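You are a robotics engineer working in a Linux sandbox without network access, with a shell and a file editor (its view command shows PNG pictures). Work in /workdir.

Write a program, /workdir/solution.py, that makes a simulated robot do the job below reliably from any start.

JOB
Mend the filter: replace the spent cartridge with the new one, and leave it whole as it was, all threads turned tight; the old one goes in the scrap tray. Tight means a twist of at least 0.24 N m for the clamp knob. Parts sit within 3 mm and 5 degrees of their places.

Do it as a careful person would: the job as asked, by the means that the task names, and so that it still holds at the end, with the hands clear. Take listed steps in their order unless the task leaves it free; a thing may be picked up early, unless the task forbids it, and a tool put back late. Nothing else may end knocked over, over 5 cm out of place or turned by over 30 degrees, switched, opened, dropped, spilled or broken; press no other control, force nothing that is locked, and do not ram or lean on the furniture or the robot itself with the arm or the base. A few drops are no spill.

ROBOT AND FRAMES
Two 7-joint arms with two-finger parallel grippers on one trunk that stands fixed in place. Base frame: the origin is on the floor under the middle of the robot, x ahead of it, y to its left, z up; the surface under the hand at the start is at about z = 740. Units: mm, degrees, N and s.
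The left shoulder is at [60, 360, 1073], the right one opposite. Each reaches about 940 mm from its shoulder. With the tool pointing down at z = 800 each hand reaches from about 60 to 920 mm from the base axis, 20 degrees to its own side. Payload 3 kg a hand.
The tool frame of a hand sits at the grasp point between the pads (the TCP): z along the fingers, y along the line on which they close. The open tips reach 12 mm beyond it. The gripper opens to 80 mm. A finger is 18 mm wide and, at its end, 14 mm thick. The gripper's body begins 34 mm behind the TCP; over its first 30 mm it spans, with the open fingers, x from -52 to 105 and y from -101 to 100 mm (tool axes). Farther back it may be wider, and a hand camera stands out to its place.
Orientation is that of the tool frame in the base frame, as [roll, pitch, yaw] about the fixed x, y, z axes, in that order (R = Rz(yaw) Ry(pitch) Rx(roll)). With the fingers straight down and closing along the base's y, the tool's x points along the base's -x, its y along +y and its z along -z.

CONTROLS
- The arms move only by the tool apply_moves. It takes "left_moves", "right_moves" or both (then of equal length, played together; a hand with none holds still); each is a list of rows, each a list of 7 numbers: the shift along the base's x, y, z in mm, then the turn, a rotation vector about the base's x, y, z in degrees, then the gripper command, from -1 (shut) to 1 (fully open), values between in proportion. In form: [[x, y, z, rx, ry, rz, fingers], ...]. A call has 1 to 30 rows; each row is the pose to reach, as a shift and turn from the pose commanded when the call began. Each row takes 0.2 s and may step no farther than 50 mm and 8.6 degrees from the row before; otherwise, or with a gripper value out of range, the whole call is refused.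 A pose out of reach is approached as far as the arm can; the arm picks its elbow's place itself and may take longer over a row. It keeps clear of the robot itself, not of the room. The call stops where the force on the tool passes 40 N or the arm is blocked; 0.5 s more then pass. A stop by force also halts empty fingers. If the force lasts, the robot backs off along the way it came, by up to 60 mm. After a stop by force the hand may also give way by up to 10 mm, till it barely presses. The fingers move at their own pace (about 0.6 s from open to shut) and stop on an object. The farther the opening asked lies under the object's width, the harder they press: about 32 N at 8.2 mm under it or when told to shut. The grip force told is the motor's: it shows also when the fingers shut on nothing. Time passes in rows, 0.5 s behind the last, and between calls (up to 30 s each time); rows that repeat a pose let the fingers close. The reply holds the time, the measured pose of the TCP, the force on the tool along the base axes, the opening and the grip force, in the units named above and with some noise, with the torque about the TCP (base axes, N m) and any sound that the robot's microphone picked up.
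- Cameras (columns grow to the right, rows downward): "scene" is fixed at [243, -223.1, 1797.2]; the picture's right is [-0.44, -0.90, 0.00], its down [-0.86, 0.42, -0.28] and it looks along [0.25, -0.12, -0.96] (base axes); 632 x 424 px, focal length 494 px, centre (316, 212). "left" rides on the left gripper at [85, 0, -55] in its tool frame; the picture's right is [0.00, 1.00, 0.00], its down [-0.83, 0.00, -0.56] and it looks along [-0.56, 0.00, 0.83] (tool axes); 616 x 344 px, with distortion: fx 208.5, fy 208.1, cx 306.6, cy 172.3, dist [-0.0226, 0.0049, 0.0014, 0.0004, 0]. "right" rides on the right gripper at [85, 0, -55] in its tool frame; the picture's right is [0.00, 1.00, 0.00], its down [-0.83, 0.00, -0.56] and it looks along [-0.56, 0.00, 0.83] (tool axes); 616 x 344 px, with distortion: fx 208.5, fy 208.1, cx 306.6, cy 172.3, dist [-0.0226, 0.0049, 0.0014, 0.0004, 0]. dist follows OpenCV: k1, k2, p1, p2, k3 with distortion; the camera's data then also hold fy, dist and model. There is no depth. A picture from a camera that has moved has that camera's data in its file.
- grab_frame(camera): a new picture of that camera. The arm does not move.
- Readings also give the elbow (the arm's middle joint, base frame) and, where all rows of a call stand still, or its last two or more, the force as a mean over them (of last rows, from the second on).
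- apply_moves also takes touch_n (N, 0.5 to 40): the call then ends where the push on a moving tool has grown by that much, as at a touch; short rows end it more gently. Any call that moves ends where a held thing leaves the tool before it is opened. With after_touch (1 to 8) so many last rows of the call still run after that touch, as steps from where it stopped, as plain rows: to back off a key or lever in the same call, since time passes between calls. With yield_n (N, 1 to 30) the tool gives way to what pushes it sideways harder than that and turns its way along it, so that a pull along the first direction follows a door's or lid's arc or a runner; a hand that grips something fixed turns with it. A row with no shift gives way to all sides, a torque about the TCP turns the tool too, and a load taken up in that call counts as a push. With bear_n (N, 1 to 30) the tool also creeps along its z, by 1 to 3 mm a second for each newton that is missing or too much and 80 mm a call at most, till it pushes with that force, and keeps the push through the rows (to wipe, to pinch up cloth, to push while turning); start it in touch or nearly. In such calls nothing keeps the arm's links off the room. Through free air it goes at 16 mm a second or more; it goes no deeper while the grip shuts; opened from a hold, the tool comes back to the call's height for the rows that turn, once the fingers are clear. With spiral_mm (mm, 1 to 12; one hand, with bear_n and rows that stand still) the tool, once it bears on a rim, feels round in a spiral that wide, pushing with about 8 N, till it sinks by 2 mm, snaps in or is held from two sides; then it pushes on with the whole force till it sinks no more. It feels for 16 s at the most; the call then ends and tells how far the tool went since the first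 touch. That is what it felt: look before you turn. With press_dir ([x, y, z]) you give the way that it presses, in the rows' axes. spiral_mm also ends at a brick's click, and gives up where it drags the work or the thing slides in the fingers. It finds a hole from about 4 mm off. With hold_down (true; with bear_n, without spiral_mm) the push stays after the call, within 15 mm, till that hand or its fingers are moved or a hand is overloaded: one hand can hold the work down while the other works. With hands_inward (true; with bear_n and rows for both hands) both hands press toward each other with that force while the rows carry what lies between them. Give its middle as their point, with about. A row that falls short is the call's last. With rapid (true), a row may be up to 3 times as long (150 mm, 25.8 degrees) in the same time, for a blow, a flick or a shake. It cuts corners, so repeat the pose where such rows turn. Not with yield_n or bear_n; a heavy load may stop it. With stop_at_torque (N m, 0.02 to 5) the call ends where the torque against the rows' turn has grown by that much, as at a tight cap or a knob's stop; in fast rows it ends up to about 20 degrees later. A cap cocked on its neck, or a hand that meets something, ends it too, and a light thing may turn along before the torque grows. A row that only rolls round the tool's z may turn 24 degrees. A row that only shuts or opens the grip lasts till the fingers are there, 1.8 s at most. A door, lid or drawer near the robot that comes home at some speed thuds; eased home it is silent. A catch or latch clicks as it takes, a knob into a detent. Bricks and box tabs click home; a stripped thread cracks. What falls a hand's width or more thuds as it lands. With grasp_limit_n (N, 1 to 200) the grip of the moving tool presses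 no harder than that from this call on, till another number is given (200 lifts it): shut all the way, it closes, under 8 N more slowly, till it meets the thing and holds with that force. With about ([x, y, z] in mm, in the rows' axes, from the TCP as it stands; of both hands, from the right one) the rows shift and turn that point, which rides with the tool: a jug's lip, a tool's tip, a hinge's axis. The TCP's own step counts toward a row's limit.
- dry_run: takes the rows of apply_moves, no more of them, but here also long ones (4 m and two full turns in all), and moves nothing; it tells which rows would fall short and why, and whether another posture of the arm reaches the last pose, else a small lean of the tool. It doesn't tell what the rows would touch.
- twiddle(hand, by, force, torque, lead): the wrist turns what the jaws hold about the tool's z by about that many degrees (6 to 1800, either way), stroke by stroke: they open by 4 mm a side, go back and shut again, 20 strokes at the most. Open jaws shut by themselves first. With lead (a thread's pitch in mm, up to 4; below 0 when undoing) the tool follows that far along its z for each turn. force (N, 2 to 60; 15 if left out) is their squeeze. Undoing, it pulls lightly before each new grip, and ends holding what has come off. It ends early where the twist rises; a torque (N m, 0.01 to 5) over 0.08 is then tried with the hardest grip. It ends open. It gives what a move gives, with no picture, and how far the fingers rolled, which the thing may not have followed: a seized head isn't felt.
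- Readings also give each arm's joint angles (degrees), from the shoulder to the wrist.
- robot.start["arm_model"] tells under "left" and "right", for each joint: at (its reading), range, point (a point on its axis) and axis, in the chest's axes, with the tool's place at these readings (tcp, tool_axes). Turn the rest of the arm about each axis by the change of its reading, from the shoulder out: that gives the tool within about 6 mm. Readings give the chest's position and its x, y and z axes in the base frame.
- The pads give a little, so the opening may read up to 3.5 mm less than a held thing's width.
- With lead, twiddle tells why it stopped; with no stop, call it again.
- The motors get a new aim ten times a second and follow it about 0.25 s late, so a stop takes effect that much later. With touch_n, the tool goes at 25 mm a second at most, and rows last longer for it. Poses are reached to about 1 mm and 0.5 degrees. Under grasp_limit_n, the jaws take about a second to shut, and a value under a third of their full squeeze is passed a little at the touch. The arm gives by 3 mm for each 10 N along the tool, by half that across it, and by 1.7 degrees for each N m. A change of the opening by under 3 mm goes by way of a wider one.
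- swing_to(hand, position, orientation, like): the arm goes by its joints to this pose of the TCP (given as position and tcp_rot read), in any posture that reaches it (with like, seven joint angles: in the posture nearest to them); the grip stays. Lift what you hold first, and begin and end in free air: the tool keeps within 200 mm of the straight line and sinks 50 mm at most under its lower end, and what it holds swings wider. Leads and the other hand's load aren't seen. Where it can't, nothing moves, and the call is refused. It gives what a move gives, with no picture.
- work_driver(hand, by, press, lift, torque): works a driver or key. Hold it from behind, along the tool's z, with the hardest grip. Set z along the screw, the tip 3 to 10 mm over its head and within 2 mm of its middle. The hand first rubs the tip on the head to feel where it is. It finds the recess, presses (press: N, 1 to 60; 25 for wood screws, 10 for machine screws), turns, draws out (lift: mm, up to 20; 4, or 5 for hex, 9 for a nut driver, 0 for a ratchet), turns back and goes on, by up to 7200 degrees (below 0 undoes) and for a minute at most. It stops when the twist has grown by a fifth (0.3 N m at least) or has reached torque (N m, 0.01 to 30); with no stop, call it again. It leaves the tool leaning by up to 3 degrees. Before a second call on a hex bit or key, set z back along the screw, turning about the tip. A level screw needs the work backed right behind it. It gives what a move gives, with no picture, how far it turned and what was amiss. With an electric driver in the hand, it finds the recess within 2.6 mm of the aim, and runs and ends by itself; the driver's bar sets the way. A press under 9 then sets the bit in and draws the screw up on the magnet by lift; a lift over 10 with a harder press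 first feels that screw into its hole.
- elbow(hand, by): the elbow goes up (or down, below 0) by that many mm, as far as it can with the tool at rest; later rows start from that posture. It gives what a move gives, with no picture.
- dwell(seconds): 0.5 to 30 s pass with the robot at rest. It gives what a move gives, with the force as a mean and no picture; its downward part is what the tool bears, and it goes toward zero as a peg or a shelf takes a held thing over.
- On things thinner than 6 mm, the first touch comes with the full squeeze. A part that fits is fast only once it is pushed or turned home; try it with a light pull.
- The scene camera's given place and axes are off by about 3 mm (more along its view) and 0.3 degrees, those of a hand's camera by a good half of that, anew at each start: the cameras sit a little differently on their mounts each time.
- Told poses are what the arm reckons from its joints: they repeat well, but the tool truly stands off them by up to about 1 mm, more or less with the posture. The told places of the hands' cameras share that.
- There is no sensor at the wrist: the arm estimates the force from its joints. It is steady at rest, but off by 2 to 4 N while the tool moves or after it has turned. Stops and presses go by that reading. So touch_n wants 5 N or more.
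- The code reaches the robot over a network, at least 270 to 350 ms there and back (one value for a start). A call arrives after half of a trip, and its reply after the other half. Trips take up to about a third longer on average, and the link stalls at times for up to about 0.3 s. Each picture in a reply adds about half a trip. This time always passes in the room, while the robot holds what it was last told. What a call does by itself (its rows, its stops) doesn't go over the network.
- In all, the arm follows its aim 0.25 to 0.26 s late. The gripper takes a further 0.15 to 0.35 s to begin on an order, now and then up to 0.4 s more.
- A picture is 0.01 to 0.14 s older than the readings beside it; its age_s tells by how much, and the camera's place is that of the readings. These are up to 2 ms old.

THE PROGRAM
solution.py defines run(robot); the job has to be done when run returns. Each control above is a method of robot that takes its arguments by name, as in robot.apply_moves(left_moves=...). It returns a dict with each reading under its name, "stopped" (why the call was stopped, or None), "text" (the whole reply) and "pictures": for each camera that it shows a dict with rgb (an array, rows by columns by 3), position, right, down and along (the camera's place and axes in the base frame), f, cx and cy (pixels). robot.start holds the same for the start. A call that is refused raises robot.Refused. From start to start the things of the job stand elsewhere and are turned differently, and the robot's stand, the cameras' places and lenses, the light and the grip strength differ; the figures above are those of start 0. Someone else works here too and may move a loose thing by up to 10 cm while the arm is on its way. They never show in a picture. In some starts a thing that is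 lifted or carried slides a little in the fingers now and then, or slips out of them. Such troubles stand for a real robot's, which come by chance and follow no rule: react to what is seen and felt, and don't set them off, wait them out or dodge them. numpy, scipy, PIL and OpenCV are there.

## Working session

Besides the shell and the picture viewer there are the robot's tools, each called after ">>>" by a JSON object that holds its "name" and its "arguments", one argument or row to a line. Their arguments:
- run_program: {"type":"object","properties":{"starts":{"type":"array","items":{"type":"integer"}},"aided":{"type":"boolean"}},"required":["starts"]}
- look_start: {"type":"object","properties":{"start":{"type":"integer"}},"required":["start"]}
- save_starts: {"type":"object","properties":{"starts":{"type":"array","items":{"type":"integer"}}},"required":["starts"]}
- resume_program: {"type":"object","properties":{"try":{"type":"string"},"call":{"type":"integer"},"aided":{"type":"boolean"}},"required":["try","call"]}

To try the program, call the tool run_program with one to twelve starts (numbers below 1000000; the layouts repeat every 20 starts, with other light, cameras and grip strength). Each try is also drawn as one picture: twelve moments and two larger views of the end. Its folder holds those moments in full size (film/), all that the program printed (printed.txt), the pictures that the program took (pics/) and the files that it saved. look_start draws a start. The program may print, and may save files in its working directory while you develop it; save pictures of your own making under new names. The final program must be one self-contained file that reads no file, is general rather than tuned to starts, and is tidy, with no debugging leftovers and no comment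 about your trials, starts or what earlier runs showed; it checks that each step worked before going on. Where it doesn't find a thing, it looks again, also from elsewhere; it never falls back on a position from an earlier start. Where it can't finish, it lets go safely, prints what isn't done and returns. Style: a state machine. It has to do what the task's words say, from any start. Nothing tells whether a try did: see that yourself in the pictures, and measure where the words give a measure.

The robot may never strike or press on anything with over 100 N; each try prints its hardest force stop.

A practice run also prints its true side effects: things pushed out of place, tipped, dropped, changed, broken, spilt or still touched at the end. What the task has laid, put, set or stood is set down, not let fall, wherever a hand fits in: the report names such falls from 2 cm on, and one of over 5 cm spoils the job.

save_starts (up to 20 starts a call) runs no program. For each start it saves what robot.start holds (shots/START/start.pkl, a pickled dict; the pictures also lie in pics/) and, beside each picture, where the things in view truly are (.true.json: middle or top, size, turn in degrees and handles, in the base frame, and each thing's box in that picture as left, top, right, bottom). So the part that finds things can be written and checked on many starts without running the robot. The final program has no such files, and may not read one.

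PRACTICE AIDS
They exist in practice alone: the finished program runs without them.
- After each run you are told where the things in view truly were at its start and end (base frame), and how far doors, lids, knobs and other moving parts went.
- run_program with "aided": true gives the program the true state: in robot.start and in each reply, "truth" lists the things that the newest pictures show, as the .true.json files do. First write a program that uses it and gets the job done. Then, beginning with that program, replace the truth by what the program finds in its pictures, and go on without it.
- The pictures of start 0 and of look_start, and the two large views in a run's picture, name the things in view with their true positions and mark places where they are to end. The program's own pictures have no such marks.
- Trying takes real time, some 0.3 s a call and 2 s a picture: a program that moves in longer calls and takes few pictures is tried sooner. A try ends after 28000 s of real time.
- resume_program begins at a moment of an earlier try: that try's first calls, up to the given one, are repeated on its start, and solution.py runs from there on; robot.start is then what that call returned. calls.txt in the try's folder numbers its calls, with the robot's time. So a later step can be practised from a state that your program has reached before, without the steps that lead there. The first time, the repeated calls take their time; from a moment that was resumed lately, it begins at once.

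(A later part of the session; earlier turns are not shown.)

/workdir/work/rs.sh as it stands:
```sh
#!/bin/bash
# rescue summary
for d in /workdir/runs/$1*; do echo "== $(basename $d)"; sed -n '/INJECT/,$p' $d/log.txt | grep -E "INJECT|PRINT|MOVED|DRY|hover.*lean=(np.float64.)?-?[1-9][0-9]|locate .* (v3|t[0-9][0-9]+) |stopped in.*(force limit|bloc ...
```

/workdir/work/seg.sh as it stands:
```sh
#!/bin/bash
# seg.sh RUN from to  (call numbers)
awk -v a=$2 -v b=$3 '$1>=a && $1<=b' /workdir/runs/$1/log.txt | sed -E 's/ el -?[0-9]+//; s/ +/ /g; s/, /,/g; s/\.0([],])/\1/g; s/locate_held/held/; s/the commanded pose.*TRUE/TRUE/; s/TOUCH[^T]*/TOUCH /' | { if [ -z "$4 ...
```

```bash
cd /workdir && sed -n 331,600p src/e_job.py; cat work/ed.py; cat work/dev.py
```

```text
                self.setback(f"things near the {part.name} have moved", limit=6)
                return self.take
        return self.grip

    def lean_in(self):
        """Bring the open fingers over a part that has fallen or is hemmed in, to take it to a free place."""
        self.setback(f"the {self.part.name} cannot be taken from above", limit=8)
        self.detour = True
        self.gripping = self.hover(
            stance for small_things, righting in product((True, False), repeat=2)
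            for stance in self.clutter(small_things).rescues(self.poses[self.part], righting)[:4])
        return self.grip if self.arm.creep(self.gripping.place + UP * 30) else self.look_again

    def grip(self):
        """Feel down round the part and close the fingers on it."""
        part, place = self.part, self.gripping.place
        if self.arm.feel(place[2] - self.arm.aim[2], step=4.0, force=7.0) and self.arm.place[2] > place[2] + 2:
            return self.look_again
        self.arm.fingers(0)
        self.in_hand = self.poses.get(part, self.seated(part)).held(at(place, self.arm.place[2]), self.gripping.axes)
        self.arm.width = part.height if abs(self.in_hand.axis[1]) > 0.9 else 2 * part.radius
        if abs(self.arm.gap + 0.8 - self.arm.width) > (5 if self.detour else 3):
            self.arm.fingers(part.opening)
            return self.look_again
        return self.unscrew if part == KNOB and self.threaded else self.lift

    def look_again(self):
        """After a grip that failed, find out anew how things stand."""
        part = self.part
        self.setback(f"the fingers did not get hold of the {part.name}")
        if part in self.poses:
            origin = self.poses[part].foot
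            view = self.look_over(origin, BENCH + 300)
            self.follow_tray(view)
            self.search(part, origin, view)
            self.follow_parts(view)
        return self.take

    def unscrew(self):
        """Undo the knob stroke by stroke till a light pull lifts it."""
        for _ in range(14):
            self.arm.fingers(2 * KNOB.radius + 11)
            self.arm.roll(self.arm.wrist - 88)
            self.arm.fingers(0)
            height = self.arm.aim[2] + PITCH * STROKE / 360
            self.arm.roll(STROKE, PITCH * STROKE / 360)
            if not self.arm.feel(4.0, step=1.5):
                self.threaded = False
                return self.lift
            self.go(at(self.rod, height))
        raise Stuck("the clamp knob does not come off")

    def lift(self):
        """Note how the gripped part looks in the fingers; from the rod, take it straight up."""
        part = self.arm.load = self.part
        self.as_gripped = self.in_hand, self.arm.look()
        self.poses.pop(part, None)
        if part in self.stack:
            self.stack.remove(part)
            if not self.arm.move(at(self.arm.aim, self.clear_height()), step=20.0):
                raise Stuck(f"the {part.name} does not come off the rod")
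        return self.carry

    # ---- states: putting it somewhere

    def carry(self):
        return {"rod": self.fit, "bench": self.carry_to_bench, "tray": self.carry_to_tray}[self.goal]

    def carry_to_bench(self):
        """Carry the held part over a free place, and see that the place is still free."""
        self.spot = self.free_spot()
        planned = self.settings()[0]
        self.travel(planned.place, planned.yaw)
        view = self.measure_hold()
        self.tray = locate_tray([view], self.tray[0], 120, self.others(), self.tray) or self.tray
        self.follow_parts(view)
        if self.in_tray(self.spot) or self.settings()[0].room < min(planned.room, 15) - 3:
            return self.change_spot
        return self.set_down

    def carry_to_tray(self):
        """Carry the held part over the middle of the tray."""
        self.spot = at(self.tray[0], TRAY_FLOOR)
        planned = self.settings()[0]
        self.travel(planned.place, planned.yaw)
        view = self.measure_hold()
        self.follow_tray(view)
        self.follow_parts(view)
        return self.set_down if np.linalg.norm(self.tray[0] - self.spot[:2]) < 12 else self.change_spot

    def set_down(self):
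        """Lower the held part till it rests, and let go."""
        part, stance = self.part, self.hover(self.settings())
        if (not self.arm.creep(stance.place + UP * 45) or self.goal == "tray" and self.follow_tray(self.arm.look())
                or not self.arm.creep(stance.place + UP * 10)):
            return self.change_spot
        self.arm.feel(-15.0)
        if abs(self.arm.place[2] - stance.place[2]) > 4:
            self.measure_hold()
        if part.lowest(self.held_pose()) > self.spot[2] + (8 if self.detour else 4):
            return self.change_spot
        self.let_go()
        self.poses[part], self.yaws[part] = Pose(self.spot, UP), stance.yaw
        return self.check_standing

    def change_spot(self):
        """Give up a place that the held part did not come down to."""
        self.setback(f"the place for the {self.part.name} is no longer free")
        self.bench.block(self.spot)
        return self.carry

    def check_standing(self):
        """See that the part stands where it was set down."""
        part = self.part
        if self.detour:
            self.search(part, self.held_pose().foot, self.look_over(self.spot))
            return self.withdraw if self.failures else self.take
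        self.go(self.arm.aim + UP * 70)
        view = self.arm.look()
        if not self.confirm(view, part, self.poses[part]):
            self.search(part, self.spot, view)
        return self.next_step

    def fit(self):
        """Lower the held part over the rod onto its seat."""
        part, rest = self.part, self.seated(self.part).foot[2]
        self.travel(self.rod)
        height = ROD_TOP + 6
        for attempt in range(6):
            self.measure_hold()
            self.bring_foot(at(self.rod, height))
            for stop, step, force in ((ROD_TOP - 4, 1.5, 6.0), (rest + 12, 4.0, 9.0), (rest - 4, 2.0, 7.0)):
                if height > stop + 2 and self.arm.feel(stop - height, step, force):
                    break
                height = min(height, stop)
            if self.held_pose().foot[2] > rest + 1.8 and attempt % 2:
                self.arm.play(np.zeros((3, 6)), bear_n=6, spiral_mm=4)
                self.arm.lose_aim()
                self.arm.feel(rest - 4 - self.held_pose().foot[2], 3.0, force=8.0)
            if self.held_pose().foot[2] < rest + 1.8:
                self.let_go()
                self.stack.append(part)
                return self.start_thread if part == KNOB else self.check_seat
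            print(f"the {part.name} caught on its way down")
            self.arm.shift(UP * 5)
            height = self.held_pose().foot[2]
        self.setback(f"the {part.name} does not go onto the rod", limit=2)
        self.detour = True
        return self.carry

    def check_seat(self):
        """See that the fitted part sits in its place."""
        if self.seat_error(self.part) > 3:
            self.setback(f"the {self.part.name} is not on its seat", limit=2)
            return self.take
        return self.next_step

    # ---- states: screwing the knob on

    def stroke_on(self, press=0.0):
        """One clockwise stroke on the knob with a light grip."""
        self.arm.fingers(2 * KNOB.radius + 11)
        self.arm.roll(self.arm.wrist + STROKE - 88)
        self.arm.fingers(0, squeeze=14)
        if not self.arm.roll(-STROKE, -PITCH * STROKE / 360 - press):
            self.setback("a stroke on the clamp knob was stopped")

    def start_thread(self):
        """Turn the knob that rests on the rod till a light pull no longer lifts it."""
        self.go(self.seated(KNOB).point(KNOB.grip), downward())
        self.stroke_on(press=0.8)
        self.stroke_on()
        height = self.arm.aim[2]
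        self.arm.fingers(0)
        self.threaded = self.arm.feel(4.0, step=1.5)
        self.go(at(self.rod, height))
        if self.threaded:
            return self.run_down
        self.let_go()
        self.setback("the clamp knob has not taken the thread", limit=3)
        return self.start_thread

    def run_down(self):
        """Spin the knob down to just over the housing."""
        while self.arm.aim[2] > self.seated(KNOB).point(KNOB.grip)[2]:
            self.stroke_on()
        return self.tighten

    def twist(self):
        """Turn the knob on; returns how far the fingers rolled before it was tight, infinity if it never was."""
        self.arm.fingers(2 * KNOB.radius + 11)
        self.arm.roll(self.arm.wrist + 60)
        self.go(self.seated(KNOB).point(KNOB.grip))
        stopped = self.arm.call("twiddle", hand=self.arm.side, by=720, force=30, torque=TIGHT, lead=PITCH)
        self.arm.lose_aim()
        return self.arm.reply["fingers rolled"] if "torque" in (stopped or "") else np.inf

    def tighten(self):
        """Turn the knob till a fresh twist finds it tight at once, and see that it is home."""
        if self.twist() > 120:
            self.setback("tightening the clamp knob", limit=6)
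            return self.tighten
        self.let_go()
        if self.seat_error(KNOB) > 1.5:
            self.setback("the clamp knob is tight but not home", limit=1)
            return self.take
        return self.next_step

    # ---- states: going on, recovering, ending

    def next_step(self):
        self.plan.pop(0)
        return self.take if self.plan else self.check_tray

    def check_tray(self):
        """See that the spent cartridge is still in the tray."""
        view = self.look_over(self.tray[0], BENCH + 300)
        self.follow_tray(view)
        self.follow_parts(view)
        if not self.in_tray(SPENT.middle(self.poses[SPENT])):
            self.plan.append((SPENT, "tray"))
            self.setback("the spent cartridge is not in the scrap tray", limit=2)
            return self.take
        print("done")
        return self.withdraw

    def recover(self):
        """Find the part that has left the fingers."""
        part, origin = self.part, self.held_pose().foot
        self.let_go()
        self.setback(f"the {part.name} slipped out of the fingers")
        if np.linalg.norm(origin[:2] - self.rod) < 25 and self.seat_error(part) < 3:
            self.stack.append(part)
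        else:
            self.search(part, origin, self.look_over(origin, BENCH + 300))
        return self.withdraw if self.failures else self.take

    def give_up(self, reason):
        """Say what is left undone; returns the state that ends the job safely."""
        self.failures += 1
        print("cannot go on:", reason)
        if self.failures == 1:
            print("not done:", "; ".join(f"{part.name} to the {goal}" for part, goal in self.plan) or "the last check")
            if self.arm.load:
                self.detour = True
                return self.carry
        return self.withdraw if self.failures < 3 else None

    def withdraw(self):
        """Lower anything still held till it rests, open the fingers and take the hand clear."""
        if self.arm.load:
            self.arm.feel(BENCH + 12 - self.arm.aim[2], step=4.0)
            self.let_go()
        self.arm.fingers(max(self.arm.opening, KNOB.opening))
        self.travel(self.arm.aim, height=BENCH + 350)

    def run(self):
        state = self.find_filter
        while state:
            try:
                state = state()
            except Dropped:
                state = self.recover
            except (Stuck, self.arm.robot.Refused) as reason:
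                state = self.give_up(reason)


def run(robot):
    Job(robot).run()
def sub(f,a,b):
    f='/workdir/'+({'a':'src/a_head.py','b':'src/b_view.py','c':'src/c_find.py','d':'src/d_arm.py','e':'src/e_job.py'}.get(f,f))
    s=open(f).read(); assert s.count(a)==1,(f,a,s.count(a)); open(f,'w').write(s.replace(a,b))
def block(f,start,end,new):
    """Replace from `start` up to (not including) `end`."""
    f='/workdir/'+({'a':'src/a_head.py','b':'src/b_view.py','c':'src/c_find.py','d':'src/d_arm.py','e':'src/e_job.py'}.get(f,f))
    s=open(f).read(); assert s.count(start)==1,(start,s.count(start)); i=s.index(start); j=s.index(end,i+len(start)) if end else len(s)
    open(f,'w').write(s[:i]+new+s[j:])
import json, glob, os, sys, pickle, copy, time, types
import numpy as np, cv2
from PIL import Image
src = ''.join(open(f).read() for f in sorted(glob.glob('/workdir/src/*.py')))
if open('/workdir/work/sol.py').read()!=src: open('/workdir/work/sol.py','w').write(src)
sys.path.insert(0,'/workdir/work')
from sol import *
import sol
np.set_printoptions(precision=2, suppress=True, linewidth=160)
def loadpic(path):
    d = json.load(open(path[:-4] + '.json')); d['rgb'] = np.array(Image.open(path).convert('RGB')); return d
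CAM = np.array([[0,1,0],[-0.8269,0,-0.5623],[-0.5623,0,0.8269]])
def handof(d, gap=80):
    A = np.array([d['right'], d['down'], d['along']])
    R = A.T @ CAM
    return (np.array(d['position']) - R @ [85.1,0,-55.3], R, gap)
def loadview(path, gap=80, err=np.zeros(5)):
    d = loadpic(path)
    return View(d, handof(d, gap)).remounted(np.array(err,float))
def overlay(view, items, scale=4, pad=25, box=None):
    T = [trace(view, p, q) for p, q in items]
    allp = np.concatenate([t[1][t[3]] if t[3].any() else t[1] for t in T])
    lo = np.maximum(allp.min(0) - pad, 0).astype(int); hi = np.minimum(allp.max(0) + pad, view.rgb.shape[1::-1]).astype(int)
    if box: lo, hi = np.array(box[:2]), np.array(box[2:])
    im = view.rgb[lo[1]:hi[1], lo[0]:hi[0]]
    im = (255 * (im / 255) ** 0.7).astype(np.uint8)
    im = cv2.resize(im, None, fx=scale, fy=scale, interpolation=cv2.INTER_CUBIC)
    for t in T:
        for p in t[1][t[3]]:
            cv2.circle(im, tuple(((p - lo + 0.5) * scale - 0.5).round().astype(int)), 1, (0, 255, 0), -1)
    return im
def sheet(ims, path='/workdir/work/m.png', cols=4, size=None):
    if size: ims=[cv2.resize(i,None,fx=size/max(i.shape[:2]),fy=size/max(i.shape[:2]),interpolation=cv2.INTER_AREA) for i in ims]
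    w = max(i.shape[1] for i in ims); h = max(i.shape[0] for i in ims)
    W = np.zeros((h * ((len(ims) + cols - 1) // cols), w * cols, 3), np.uint8)
    for k, i in enumerate(ims):
        W[(k // cols) * h:(k // cols) * h + i.shape[0], (k % cols) * w:(k % cols) * w + i.shape[1]] = i
    Image.fromarray(W).save(path)
def starttruth(s):
    T={}
    for c in ['scene','left','right']:
        for t in json.load(open(f'/workdir/shots/{s}/pics/000_{c}.true.json'))['things']:
            T.setdefault(t['name'],t)
    return T
import re, ast
def runviews(run):
    """Views of a try, by picture number in its log, with the hand's real pose and the calibration."""
    run = f'/workdir/runs/{run}' if os.path.isdir(f'/workdir/runs/{run}') else sorted(glob.glob(f'/workdir/runs/{run}*'))[0]
    files = sorted(f for f in glob.glob(run + '/pics/*_right.png') if not f.endswith('000_right.png'))
    out, hand, err = {}, None, np.zeros(5)
    for line in open(run + '/log.txt'):
        m = re.search(r' mv \S+ r (\[.*?\]) (\[.*?\]) F .*? gap (\S+)', line)
        if m: hand = (np.array(ast.literal_eval(m[1])), Rotation.from_euler('xyz', ast.literal_eval(m[2]), degrees=True).as_matrix(), float(m[3]))
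        m = re.search(r'CAL \[.*?\] \[(.*?)\]', line)
        if m: err = np.array(m[1].split(), float)
        m = re.search(r'pic #(\d+)', line)
        if m: out[int(m[1])] = (files[int(m[1]) - 1], hand, err)
    class L(dict):
        def __call__(s, k):
            f, h, e = s[k]; d = loadpic(f); return View(d, handof(d, h[2])).remounted(e)
    return L(out)
PARTS={p.name:p for p in (KNOB,HOUSING,DISC,SPENT,NEW)}
TNAME=lambda p:'filter housing' if p.name in('housing','closed filter') else p.name
def heldset(prefixes):
    """(run, pic, part, reference view, view, true slide in the tool's axes, true tilt)"""
    for pre in prefixes:
      for d in sorted(glob.glob(f'/workdir/runs/{pre}*')):
        V=runviews(os.path.basename(d)+'/../'+os.path.basename(d)+'/.' if 0 else os.path.basename(d)); T=json.load(open(d+'/truths.json'))
        state=None
        for line in open(d+'/log.txt'):
            m=re.search(r"STATE (\w+) \('(.*?)'",line)
            if m: state,part=m[1],PARTS[m[2]]
            m=re.search(r'pic #(\d+)',line)
            if m:
                k=int(m[1])
                if state=='lift': ref=k
            if 'locate_held' in line:
                a,b=V(ref),V(k); c=[]
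                for v,i in ((a,ref),(b,k)):
                    t=[t for t in T[i-1] if t['name']==TNAME(part)]
                    if t: c.append(v.hand[1].T@(np.array(t[0]['centre'])-v.hand[0])); tilt=t[0]['tilt']
                if len(c)==2: yield os.path.basename(d),k,part,a,b,c[1]-c[0],tilt
def examined(prefixes):
    """(run, views, part, truth, pic numbers) for every three-view look in the logs."""
    for pre in prefixes:
      for d in sorted(glob.glob(f'/workdir/runs/{pre}*')):
        V=runviews(os.path.basename(d)+'/'); T=json.load(open(d+'/truths.json')); k=0
        for line in open(d+'/log.txt'):
            m=re.search(r'pic #(\d+)',line)
            if m: k=int(m[1])
            m=re.search(r'locate (.*?) v([2-9]) ',line)
            if m:
                part=PARTS[m[1]]; ks=list(range(k-int(m[2])+1,k+1))
                ts=[t for j in ks for t in T[j-1] if t['name']==TNAME(part)]
                yield os.path.basename(d),[V(j) for j in ks],part,(ts[0] if ts else None),ks
class FakeArm:
    shoulder=np.array([60.,-360.]); load=None
    bearing=Arm.bearing
def offjob(run):
    V=runviews(run); d=sorted(glob.glob(f'/workdir/runs/{run}*'))[0]
    L=open(d+'/log.txt').read(); a=L.index('STATE survey'); b=L.index('STATE calibrate')
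    vs=[V(int(k)) for k in re.findall(r'pic #(\d+)',L[a:b])]
    j=Job.__new__(Job); j.arm=FakeArm(); j.plan=list(PLAN); j.stack=[SPENT,DISC,HOUSING,KNOB]; j.poses={}; j.threaded=True; j.detour=False; j.yaws={}
    j.rod=np.array(re.search(r'CAL \[(.*?)\]',L)[1].split(),float)
    j.tray=locate_tray(vs,j.rod,350,j.others())
    j.poses[NEW]=max((locate([v],NEW,tiles(j.rod,400),others=j.others()) for v in vs[-2:]),key=lambda f:f[1])[0]
    vs=vs+[V(len(vs)+i) for i in (1,2,3,4)]
    j.bench=BenchMap(vs,j.rod,j.tray,j.others()); j.vs=vs
    return j
def mapimg(j,marks=()):
    b=j.bench; im=np.zeros((*b.room.shape,3),np.uint8); im[b.room>0]=(200,170,110); im[(b.room==0)&b.top]=(110,90,60)
    im=cv2.resize(im,None,fx=2,fy=2,interpolation=cv2.INTER_NEAREST)
    px=lambda p:tuple(((p[:2]-b.cells[0,0])/2)[::-1].astype(int))
    for p in np.r_[j.clutter().known_posts,b.posts]:
        h=p[2]-BENCH; cv2.circle(im,px(p),1,(0,200,0) if h<=36 else (min(255,int(h*2)),0,max(0,255-int(h))),-1)
    for m in marks: cv2.circle(im,px(m),5,(255,255,255),2)
    return im[::-1,::-1].copy()
```

```bash
cd /workdir && grep -n "did not get hold" runs/015_start17/log.txt | head -3; n=$(grep "did not get hold" runs/015_start17/log.txt | head -1 | awk '{print $1}'); W=230 work/seg.sh 015_start17 $((n-12)) $((n+12))
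```

```text
202:141 335.4 PRINT the fingers did not get hold of the clamp knob
233:159 388.0 PRINT the fingers did not get hold of the clamp knob
264:177 441.6 PRINT the fingers did not get hold of the clamp knob
129 294.4 pic #19 
129 294.4 locate clamp knob v1 t699 -> [ 544.74 -287.8 757.6 ] tilt 90 hd 164 0.65 TRUE [544,-287,757] foot 735.0 tilt 90 cpu 16
130 312.3 mv 1 r [495,-287.3,956.8] [-179.8,-0.1,-179.9] F [0,-0.3,1.2] gap 50.0 0.1 
131 312.3 pic #20 
132 314.6 mv 5 r [500.2,-157.7,956.4] [180,0.1,-180] F [-0.6,0.5,1.5] gap 50.0 0.1 
133 314.6 pic #21 
134 317.8 mv 8 r [499.6,-385.2,956.9] [179.8,0.1,180] F [-0.3,-0.2,2.4] gap 50.0 0.0 
135 317.8 pic #22 
135 317.8 locate clamp knob v3 t9 -> [ 544.32 -288.08 757.6 ] tilt 90 hd 163 0.69 TRUE [544,-287,757] foot 735.0 tilt 90 cpu 4
135 317.8 examine True
135 317.8 STATE take ('clamp knob','bench')
135 317.8 STATE approach ('clamp knob','bench')
135 317.8 STATE lean_in ('clamp knob','bench')
135 317.8 PRINT the clamp knob cannot be taken from above
136 323.6 mv 4 r [500.1,-286.5,997.1] [-179.9,-0.1,162.9] F [-0.1,-0.5,0.9] gap 50.0 0.0 
137 323.6 DRY every row is in reach
138 326.1 mv 7 r [499.5,-286.4,997.2] [-179.8,32,162.9] F [-0.5,0.7,3.6] gap 50.0 0.0 
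139 327.3 mv 2 r [538.8,-286.2,996.7] [-179.8,31.9,162.9] F [0.3,2.9,1.9] gap 50.0 0.0 
139 327.3 hover Stance(place=array([ 538.92,-286.44,761.84]),yaw=np.float64(-16.896463978482473),lean=-32,room=np.float64(15.07837082977207))
140 334.1 mv 30 r [539.1,-286.3,850.5] [-179.8,32,163] F [-0.5,-1.2,1.5] gap 50.0 0.1 
141 335.4 mv 12 r [539.5,-285.9,848.6] [-179.8,31.9,163] F [0.4,0.1,-1.1] gap 50.0 0.1 the right forearm leant on something,up to 19 N | stops so far: 1 | stopped in row 2 (right hand): the arm was blocked (forearm on something ou
141 335.4 STATE look_again ('clamp knob','bench')
141 335.4 PRINT the fingers did not get hold of the clamp knob
142 337.4 mv 6 r [539.1,-286.1,997.4] [-179.9,31.9,163] F [-0.8,0.6,-1.1] gap 50.0 0.1 the right forearm leant on something,up to 16 N | stops so far: 1 
143 338.6 mv 2 r [499.7,-286.3,997.5] [-179.9,32,162.9] F [2.1,0,-0.5] gap 50.0 0.0 stops so far: 1 
144 340.9 mv 7 r [499.9,-286.1,997.6] [179.9,0,163.4] F [1.3,-0.8,-0.6] gap 50.0 0.1 stops so far: 1 
145 342.6 mv 4 r [499.9,-291.1,1040.2] [-179.8,0.1,179.9] F [-0.8,-0.1,-0.8] gap 50.0 0.0 stops so far: 1 
146 342.6 pic #23 
146 342.6 locate_tray None [([355,-325,744],62.0)] 
147 346.7 mv 13 r [325.3,24.9,1129.7] [-179.8,0.1,179.9] F [0.3,0.2,-0.5] gap 50.0 0.1 stops so far: 1 
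148 346.7 pic #24 
148 346.7 locate_tray (array([ 351.16,-326.94]),150) [([355,-325,744],62.0)] 
148 346.7 locate clamp knob v1 t699 -> [ 544.33 -287.94 757.6 ] tilt 90 hd 164 0.59 TRUE [544,-287,757] foot 735.0 tilt 90 cpu 13
149 364.3 mv 14 r [495.1,-288.4,956.2] [-179.9,0,179.9] F [-0.4,-0.5,-0.8] gap 50.0 0.0 stops so far: 1 
150 364.3 pic #25 
151 366.8 mv 5 r [500,-157.3,956.6] [-179.8,0,179.9] F [0.1,-1,-1.1] gap 50.0 0.1 stops so far: 1 
152 366.8 pic #26 
153 369.7 mv 8 r [500.4,-385.2,956.9] [179.8,0.1,180] F [-2.2,0.1,-0.9] gap 50.0 0.0 stops so far: 1 
```

```bash
cd /workdir && for r in 18 19; do for n in $(grep "did not get hold" runs/015_start$r/log.txt | head -2 | awk '{print $1}'); do echo "-- $r $n"; W=230 work/seg.sh 015_start$r $((n-4)) $((n)); done; done
```

```text
-- 18 162
158 405.9 mv 10 r [650.9,14.4,997] [179.9,-49.8,14.8] F [-2,0.5,3] gap 50.7 0.0 
159 406.9 mv 1 r [658.6,16.4,997.2] [179.9,-49.7,14.8] F [-1.9,0.2,3.1] gap 50.7 0.0 
159 406.9 hover Stance(place=array([658.96,16.14,759. ]),yaw=np.float64(195.0),lean=50,room=np.float64(20.82993157749585))
160 413.7 mv 30 r [659.3,16.1,848.3] [179.9,-49.7,14.8] F [-0.4,0,1.2] gap 50.7 0.0 
161 416.9 mv 12 r [659.2,16.6,789.2] [180,-49.8,14.8] F [-0.8,0.8,-0.1] gap 50.7 0.1 
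161 416.9 STATE grip ('clamp knob','bench')
162 419.1 mv 8 r [658.9,16.4,772.4] [179.9,-49.7,14.8] F [0.8,-1.1,-0.8] gap 50.7 0.0 stopped in row 7 TOUCH 
162 419.1 STATE look_again ('clamp knob','bench')
162 419.1 PRINT the fingers did not get hold of the clamp knob
-- 18 185
181 476.0 mv 30 r [659.3,13.8,848.3] [179.9,32.1,-164.9] F [-0.1,-0.5,-0.2] gap 50.7 0.0 
182 479.2 mv 12 r [659.2,14.6,789.4] [179.9,32.1,-164.9] F [-0.4,-0.6,0.1] gap 50.7 0.1 
182 479.2 STATE grip ('clamp knob','bench')
183 481.6 mv 8 r [659,14.3,759.1] [179.9,32.1,-164.9] F [-0.7,0.2,-0.2] gap 50.7 0.1 
184 483.5 mv 1 r [658.9,14.5,759.2] [179.9,32.1,-164.9] F [0,0.2,0.4] gap 28.9 39.8 
185 484.6 mv 1 r [659,14.4,759.3] [179.9,32.1,-164.9] F [-0.2,0.2,0.3] gap 50.0 0.0 
185 484.6 STATE look_again ('clamp knob','bench')
185 484.6 PRINT the fingers did not get hold of the clamp knob
-- 19 133
129 315.1 mv 6 r [415.4,-200.2,997.1] [-180,0.2,180] F [-1.1,2.2,3.3] gap 50.0 0.1 
130 315.1 DRY every row is in reach
131 317.6 mv 7 r [415.5,-200.7,997.1] [179.9,31.8,180] F [-0.1,4.8,5.1] gap 50.0 0.1 
131 317.6 hover Stance(place=array([ 415.52,-200.52,761.84]),yaw=np.float64(0.2205177451411089),lean=-32,room=np.float64(25.0))
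132 324.4 mv 30 r [415,-200.5,850.1] [179.9,31.8,180] F [-1.2,0.3,0.1] gap 50.0 0.0 
133 327.1 mv 12 r [415.9,-199.6,812.5] [179.9,31.7,-180] F [2.8,-1.6,-0.4] gap 50.0 0.1 
133 327.1 STATE look_again ('clamp knob','bench')
133 327.1 PRINT the fingers did not get hold of the clamp knob
-- 19 156
152 392.5 mv 5 r [415.1,-201,997.4] [180,0,-178.6] F [1.9,-3.1,-0.8] gap 50.0 0.1 
153 392.5 DRY every row is in reach
154 395.0 mv 7 r [414.7,-201.6,997.2] [-179.9,32,-178.5] F [2.1,-0.3,-0.7] gap 50.0 0.2 
154 395.0 hover Stance(place=array([ 415.27,-201.38,761.84]),yaw=np.float64(1.5106637674229546),lean=-32,room=np.float64(25.0))
155 401.9 mv 30 r [415.2,-201.1,849.8] [-179.8,32,-178.5] F [1.7,-2.4,-0.1] gap 50.0 0.0 
156 404.1 mv 12 r [415.6,-201.3,820.3] [-179.9,32,-178.5] F [-2.5,1.1,0.3] gap 50.0 0.1 
156 404.1 STATE look_again ('clamp knob','bench')
156 404.1 PRINT the fingers did not get hold of the clamp knob
```

```bash
cd /workdir && awk '$1>=140 && $1<=141' runs/015_start17/log.txt | cut -c1-520; awk '$1>=131 && $1<=133' runs/015_start19/log.txt | cut -c1-420;  awk '$1==156' runs/015_start19/log.txt | cut -c1-420; awk '$1>=162 && $1<=163' runs/015_start18/log.txt | cut -c1-420; grep -E "locate clamp knob v3" runs/015_start18/log.txt runs/015_start19/log.txt | cut -c1-200; cat runs/015_start17/printed.txt | tail -20; ls runs/015_start17
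```

```text
140 334.1   mv 30 r [539.1, -286.3, 850.5] [-179.8, 32.0, 163.0] F [-0.5, -1.2, 1.5] gap 50.0 0.1 q [-46, 20, 50, 142, -108, 25, 118] el -430  
141 335.4   mv 12 r [539.5, -285.9, 848.6] [-179.8, 31.9, 163.0] F [0.4, 0.1, -1.1] gap 50.0 0.1 q [-46, 20, 51, 142, -109, 25, 118] el -432 the right forearm leant on something, up to 19 N | stops so far: 1 | stopped in row 2 (right hand): the arm was blocked (forearm on something outside); the commanded pose is now the measured one 
141 335.4 STATE look_again ('clamp knob', 'bench')
141 335.4 PRINT the fingers did not get hold of the clamp knob
131 317.6   mv 7 r [415.5, -200.7, 997.1] [179.9, 31.8, 180.0] F [-0.1, 4.8, 5.1] gap 50.0 0.1 q [1, -34, 32, 172, 5, 10, 28] el -318  
131 317.6   hover Stance(place=array([ 415.52, -200.52,  761.84]), yaw=np.float64(0.2205177451411089), lean=-32, room=np.float64(25.0))
132 324.4   mv 30 r [415.0, -200.5, 850.1] [179.9, 31.8, 180.0] F [-1.2, 0.3, 0.1] gap 50.0 0.0 q [-79, -24, 112, 171, -4, -26, 44] el -193  
133 327.1   mv 12 r [415.9, -199.6, 812.5] [179.9, 31.7, -180.0] F [2.8, -1.6, -0.4] gap 50.0 0.1 q [-95, -31, 130, 168, -3, -33, 47] el -160  
133 327.1 STATE look_again ('clamp knob', 'bench')
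133 327.1 PRINT the fingers did not get hold of the clamp knob
156 404.1   mv 12 r [415.6, -201.3, 820.3] [-179.9, 32.0, -178.5] F [-2.5, 1.1, 0.3] gap 50.0 0.1 q [-96, -28, 130, 169, -1, -33, 42] el -172  
156 404.1 STATE look_again ('clamp knob', 'bench')
156 404.1 PRINT the fingers did not get hold of the clamp knob
162 419.1   mv 8 r [658.9, 16.4, 772.4] [179.9, -49.7, 14.8] F [0.8, -1.1, -0.8] gap 50.7 0.0 q [-116, -62, 147, 109, 7, -26, -144] el -99 stopped in row 7 TOUCH lies on the row's line, as far along as the tool got 
162 419.1 STATE look_again ('clamp knob', 'bench')
162 419.1 PRINT the fingers did not get hold of the clamp knob
163 421.4   mv 8 r [658.9, 16.7, 997.2] [-180.0, -49.9, 14.8] F [1.0, -1.8, -0.7] gap 50.7 0.0 q [-105, -32, 134, 120, -6, -9, -145] el -168  
runs/015_start18/log.txt: 96 203.8   locate clamp knob v3 t9 -> [679.94 -39.62 751.  ] tilt 180 hd 0 0.74 TRUE [679.0, -39.0, 751.0] foot 740.0 tilt 180 cpu 7
runs/015_start18/log.txt:121 280.8   locate clamp knob v3 t9 -> [ 486.91 -168.11  751.  ] tilt 180 hd 0 0.71 TRUE [486.0, -168.0, 751.0] foot 740.0 tilt 180 cpu 7
runs/015_start18/log.txt:154 386.1   locate clamp knob v3 t9 -> [662.66  17.13 751.  ] tilt 0 hd 0 0.62 TRUE [485.0, -114.0, 757.0] foot 733.0 tilt 90 cpu 7
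runs/015_start18/log.txt:176 458.1   locate clamp knob v3 t9 -> [663.04  17.07 751.  ] tilt 0 hd 0 0.62 TRUE [485.0, -114.0, 757.0] foot 733.0 tilt 90 cpu 5
runs/015_start18/log.txt:198 515.3   locate clamp knob v3 t9 -> [662.82  15.39 751.  ] tilt 0 hd 0 0.63 TRUE [485.0, -114.0, 757.0] foot 733.0 tilt 90 cpu 6
runs/015_start18/log.txt:220 574.0   locate clamp knob v3 t9 -> [663.13  16.6  751.  ] tilt 0 hd 0 0.62 TRUE [485.0, -114.0, 757.0] foot 733.0 tilt 90 cpu 6
runs/015_start18/log.txt:242 632.8   locate clamp knob v3 t9 -> [663.13  16.99 751.  ] tilt 0 hd 0 0.61 TRUE [485.0, -114.0, 757.0] foot 733.0 tilt 90 cpu 6
runs/015_start19/log.txt: 94 200.8   locate clamp knob v3 t9 -> [ 697.   -259.24  757.6 ] tilt 90 hd -36 0.71 TRUE [697.0, -257.0, 757.0] foot 740.0 tilt 90 cpu 5
runs/015_start19/log.txt:128 308.8   locate clamp knob v3 t9 -> [ 421.17 -200.5   757.6 ] tilt 90 hd -180 0.66 TRUE [421.0, -199.0, 757.0] foot 740.0 tilt 90 cpu 4
runs/015_start19/log.txt:143 354.9   locate clamp knob v3 t9 -> [533.94 136.37 754.24] tilt 44 hd 101 0.46 TRUE [421.0, -199.0, 757.0] foot 740.0 tilt 90 cpu 7
runs/015_start19/log.txt:151 384.0   locate clamp knob v3 t9 -> [ 420.98 -200.85  757.6 ] tilt 90 hd -178 0.64 TRUE [421.0, -199.0, 757.0] foot 740.0 tilt 90 cpu 6
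runs/015_start19/log.txt:167 435.0   locate clamp knob v3 t9 -> [534.18 136.42 754.24] tilt 44 hd 101 0.46 TRUE [421.0, -199.0, 757.0] foot 740.0 tilt 90 cpu 7
runs/015_start19/log.txt:175 464.3   locate clamp knob v3 t9 -> [ 421.17 -201.03  757.6 ] tilt 90 hd -178 0.65 TRUE [421.0, -199.0, 757.0] foot 740.0 tilt 90 cpu 6
runs/015_start19/log.txt:190 514.3   locate clamp knob v3 t9 -> [819.43 -95.78 757.6 ] tilt 90 hd -93 0.42 TRUE [421.0, -199.0, 757.0] foot 740.0 tilt 90 cpu 3
runs/015_start19/log.txt:198 540.4   locate clamp knob v3 t9 -> [ 421.07 -200.91  757.6 ] tilt 90 hd -179 0.64 TRUE [421.0, -199.0, 757.0] foot 740.0 tilt 90 cpu 6
runs/015_start19/log.txt:213 589.8   locate clamp knob v3 t9 -> [820.71 -96.55 757.6 ] tilt 90 hd -100 0.38 TRUE [421.0, -199.0, 757.0] foot 740.0 tilt 90 cpu 3
runs/015_start19/log.txt:221 614.5   locate clamp knob v3 t9 -> [ 421.17 -200.77  757.6 ] tilt 90 hd -180 0.66 TRUE [421.0, -199.0, 757.0] foot 740.0 tilt 90 cpu 6
runs/015_start19/log.txt:272 764.9   locate clamp knob v3 t9 -> [ 419.38 -408.18  751.  ] tilt 0 hd 0 0.77 TRUE [420.0, -407.0, 751.0] foot 740.0 tilt 0 cpu 7
the clamp knob slipped out of the fingers
the clamp knob cannot be taken from above
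the clamp knob cannot be taken from above
the fingers did not get hold of the clamp knob
the clamp knob cannot be taken from above
the fingers did not get hold of the clamp knob
the clamp knob cannot be taken from above
the fingers did not get hold of the clamp knob
the clamp knob cannot be taken from above
the fingers did not get hold of the clamp knob
the clamp knob cannot be taken from above
the fingers did not get hold of the clamp knob
cannot go on: the fingers did not get hold of the clamp knob
not done: clamp knob to the bench; housing to the bench; pressure disc to the bench; spent cartridge to the tray; new cartridge to the rod; pressure disc to the rod; housing to the rod; clamp knob to the rod
calls.txt
film
film.png
log.txt
pics
printed.txt
solution.py
truths.json
```

```bash
cd /workdir && ls runs/015_start17/film; W=200 work/rs.sh 015_start0 14; W=200 work/rs.sh 015_start4 30; W=200 work/rs.sh 015_start1/ 30
```

```text
00_0s.png
01_25s.png
02_51s.png
03_74s.png
04_98s.png
05_126s.png
06_167s.png
07_219s.png
08_277s.png
09_364s.png
10_470s.png
11_556s.png
== 015_start0
116 232.8 INJECT pressure disc 94 [-32.3 25.5 0. ]
120 243.3 PRINT the pressure disc slipped out of the fingers
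124 247.8 locate pressure disc v1 t479 -> [ 372.9 -687.2 746. ] tilt 0 hd 0 0.8 TRUE [372.0, -688.0, 746.0] foot 740.0 tilt 0 
130 254.9 locate pressure disc v3 t9 -> [ 372.8 -687.2 746. ] tilt 0 hd 0 0.8 TRUE [372.0, -688.0, 746.0] foot 740.0 tilt 0 
130 254.9 PRINT the pressure disc cannot be taken from above
132 262.1 DRY every row is in reach
134 266.2 hover (place=([ 372.8, -684.5, 759. ]), yaw=(-90.0), lean=-32, room=(24.4))
146 297.0 DRY every row is in reach
148 300.6 hover (place=([ 417.7, -582.9, 759.2]), yaw=(15.0), lean=(-32.0), room=(25.0))
157 323.4 locate pressure disc v1 t510 -> [ 423.1 -582.0 746. ] tilt 0 hd 0 0.8 TRUE [423.0, -583.0, 746.0] foot 740.0 tilt 0 
163 332.0 locate pressure disc v3 t9 -> [ 423.1 -581.8 746. ] tilt 0 hd 0 0.8 TRUE [423.0, -583.0, 746.0] foot 740.0 tilt 0 cpu 2
197 399.4 INJECT spent cartridge 74 [-15.1 -40.5 0. ]
201 409.6 PRINT the spent cartridge slipped out of the fingers
204 412.0 locate spent cartridge v1 t472 -> [ 519.5 -191.0 763. ] tilt 90 hd 169 0.4 TRUE [544.0, -617.0, 763.0] foot 733.0 tilt 90 cpu 22
== 015_start4
152 310.7 INJECT new cartridge 112 [38.1 26.6 0. ]
156 321.6 PRINT the new cartridge slipped out of the fingers
158 322.6 locate new cartridge v1 t630 -> [756.6 10.3 763. ] tilt 90 hd 90 0.6 TRUE [456.0, 43.0, 763.0] foot 737.0 tilt 90 cpu 25
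164 356.0 locate new cartridge v3 t9 -> [773.1 9.4 763. ] tilt 90 hd 87 0.6 TRUE [456.0, 43.0, 763.0] foot 737.0 tilt 90 cpu 4
164 356.0 PRINT the new cartridge cannot be taken from above
164 356.0 PRINT cannot go on: the hand has no room to handle the new cartridge
164 356.0 PRINT not done: new cartridge to the rod; pressure disc to the rod; housing to the rod; clamp knob to the rod
== calls.txt
== film
== film.png
== log.txt
== pics
== printed.txt
== solution.py
== truths.jsonsed: can't read /workdir/runs/015_start1/calls.txt/log.txt: Not a directory
sed: can't read /workdir/runs/015_start1/film/log.txt: No such file or directory
sed: can't read /workdir/runs/015_start1/film.png/log.txt: Not a directory
sed: can't read /workdir/runs/015_start1/log.txt/log.txt: Not a directory
sed: can't read /workdir/runs/015_start1/pics/log.txt: No such file or directory
sed: can't read /workdir/runs/015_start1/printed.txt/log.txt: Not a directory
sed: can't read /workdir/runs/015_start1/solution.py/log.txt: Not a directory
sed: can't read /workdir/runs/015_start1/truths.json/log.txt: Not a directory
```

View /workdir/runs/015_start17/film.png

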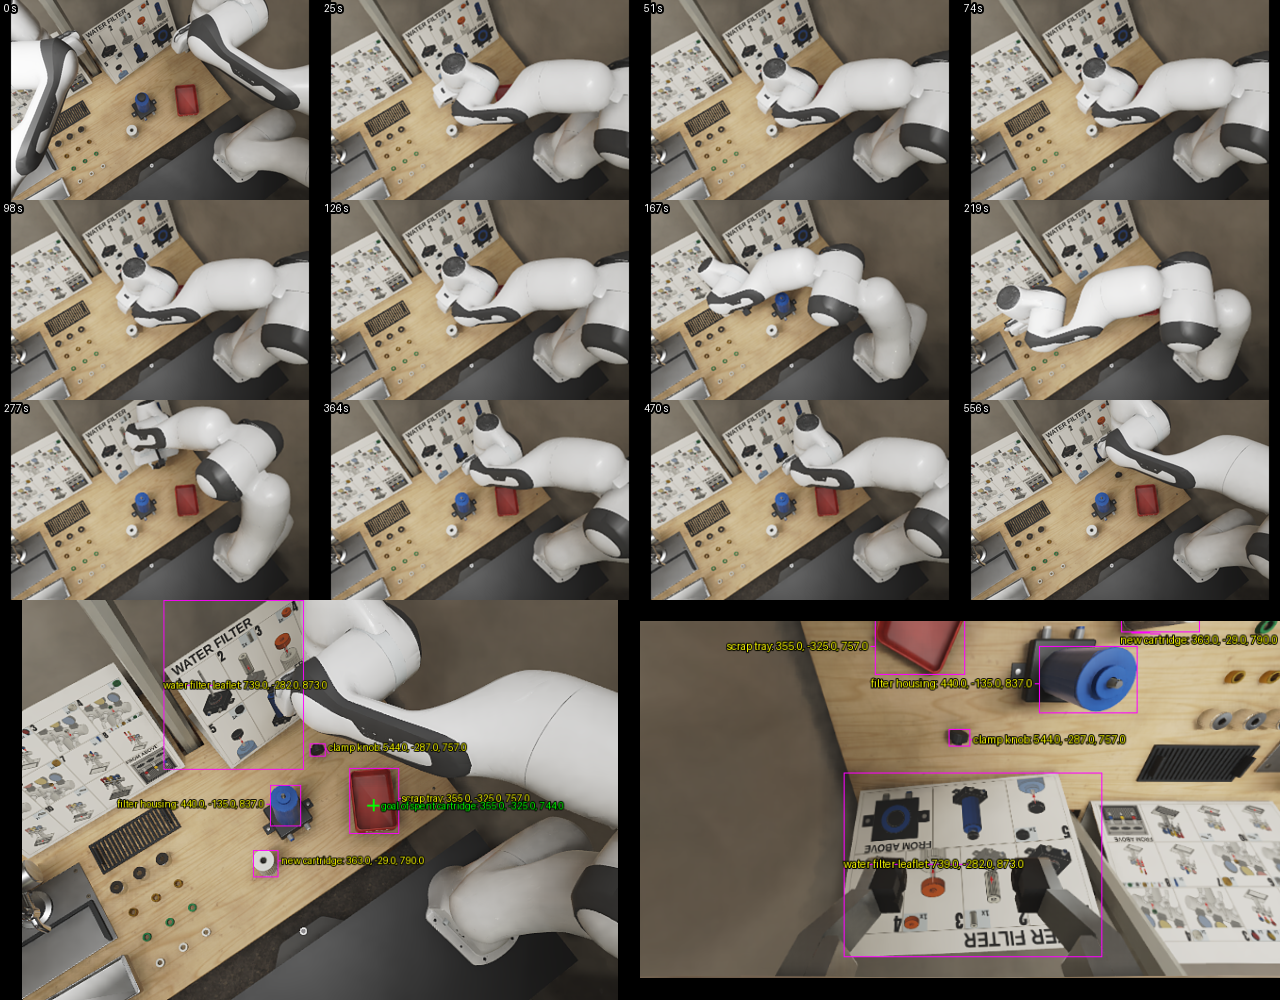

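```bash
cd /workdir && W=170 work/rs.sh 015_start0 60 | tail -22; cp -r runs/015_start1 runs/zz1; W=170 work/rs.sh zz1 60 | tail -8; rm -r runs/zz1; awk '$1>=142 && $1<=160' runs/015_start17/log.txt | grep -oE "^ *[0-9]+|q \[[^]]*\] el -?[0-9]+" | paste -sd' ' | cut -c1-900
```

```text
163 332.0 locate pressure disc v3 t9 -> [ 423.1 -581.8 746. ] tilt 0 hd 0 0.8 TRUE [423.0, -583.0, 746.0] foot 740.0 tilt 0 cpu 2
197 399.4 INJECT spent cartridge 74 [-15.1 -40.5 0. ]
201 409.6 PRINT the spent cartridge slipped out of the fingers
204 412.0 locate spent cartridge v1 t472 -> [ 519.5 -191.0 763. ] tilt 90 hd 169 0.4 TRUE [544.0, -617.0, 763.0] foot 733.0 tilt 90 cpu 22
210 444.5 locate spent cartridge v3 t9 -> [ 537.7 -211.3 763. ] tilt 90 hd 103 0.2 TRUE [544.0, -617.0, 763.0] foot 733.0 tilt 90 cpu 4
212 451.7 locate spent cartridge v1 t464 -> [ 544.9 -616.0 763. ] tilt 90 hd 159 0.6 TRUE [544.0, -617.0, 763.0] foot 733.0 tilt 90 cpu 29
218 489.8 locate spent cartridge v3 t9 -> [ 545.1 -616.1 763. ] tilt 90 hd 159 0.6 TRUE [544.0, -617.0, 763.0] foot 733.0 tilt 90 cpu 5
218 489.8 PRINT the spent cartridge cannot be taken from above
220 497.3 DRY every row is in reach
222 500.9 hover (place=([ 519.3, -606.3, 767.2]), yaw=(-20.7), lean=-32, room=(9.7))
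234 529.9 DRY every row is in reach
236 534.3 hover (place=([ 580.2, -630.1, 820.9]), yaw=(90.0), lean=(50.0), room=(25.0))
241 551.1 MOVED spent cartridge [ 581. -632. 793.] -> [ 582. -626. 790.] 0
246 561.8 locate spent cartridge v1 t500 -> [ 582.4 -624.6 790. ] tilt 0 hd 0 0.6 TRUE [582.0, -626.0, 790.0] foot 740.0 tilt 0 cpu 27
252 594.6 locate spent cartridge v3 t9 -> [ 582.4 -625.0 790. ] tilt 0 hd 0 0.6 TRUE [582.0, -626.0, 790.0] foot 740.0 tilt 0 cpu 5
284 657.4 INJECT new cartridge 110 [-30.5 -13.6 0. ]
288 667.9 PRINT the new cartridge slipped out of the fingers
290 669.3 locate new cartridge v1 t799 -> [ 807.6 -138.9 763. ] tilt 90 hd 95 0.7 TRUE [98.0, -311.0, 23.0] foot -7.0 tilt 90 cpu 24
296 701.0 locate new cartridge v3 t9 -> [ 825.4 -139.8 763. ] tilt 90 hd 88 0.6 TRUE [98.0, -311.0, 23.0] foot -7.0 tilt 90 cpu 3
296 701.0 PRINT the new cartridge cannot be taken from above
296 701.0 PRINT cannot go on: the hand has no room to handle the new cartridge
296 701.0 PRINT not done: new cartridge to the rod; pressure disc to the rod; housing to the rod; clamp knob to the rod
293 730.1 locate pressure disc v3 t9 -> [ 438.2 -178.9 746. ] tilt 0 hd 0 0.8 TRUE [439.0, -179.0, 746.0] foot 740.0 tilt 0 
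321 782.7 INJECT housing 106 [ 6.4 -21.3 0. ]
325 793.4 PRINT the housing slipped out of the fingers
327 794.8 locate housing v1 t596 -> [ 539.2 -229.1 769.8 ] tilt 90 hd 174 0.8 TRUE [540.0, -228.0, 769.0] foot 740.0 tilt 90 cpu 16
333 819.2 locate housing v3 t9 -> [ 539.5 -228.5 769.8 ] tilt 90 hd 175 0.8 TRUE [540.0, -228.0, 769.0] foot 740.0 tilt 90 cpu 12
333 819.2 PRINT the housing cannot be taken from above
333 819.2 PRINT cannot go on: the hand has no room to handle the housing
333 819.2 PRINT not done: housing to the rod; clamp knob to the rod
142 q [-27, -15, 35, 154, -30, 10, 55] el -311 143 q [-20, -22, 30, 161, -24, 10, 51] el -304 144 q [-1, -12, 11, 144, 3, 48, 24] el -345 145 q [0, -16, 8, 140, 2, 55, 7] el -348 146 146 147 q [17, -20, 35, 127, 12, 70, 46] el -328 148 148 148 149 q [0, -8, 9, 147, 2, 41, 8] el -346 150 151 q [7, -1, 18, 139, 0, 43, 25] el -326 152 153 q [-5, -8, 2, 147, 1, 41, -4] el -361 154 154 154 154 154 154 154 154 155 q [-1, -12, 10, 143, 3, 48, 24] el -345 156 157 q [-18, -21, 28, 161, -26, 10, 51] el -309 158 q [-26, -14, 34, 154, -31, 10, 55] el -314 158 159 q [-51, 19, 55, 143, -107, 24, 116] el -433 159 159 160 q [-27, -14, 35, 154, -32, 10, 56] el -313
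```

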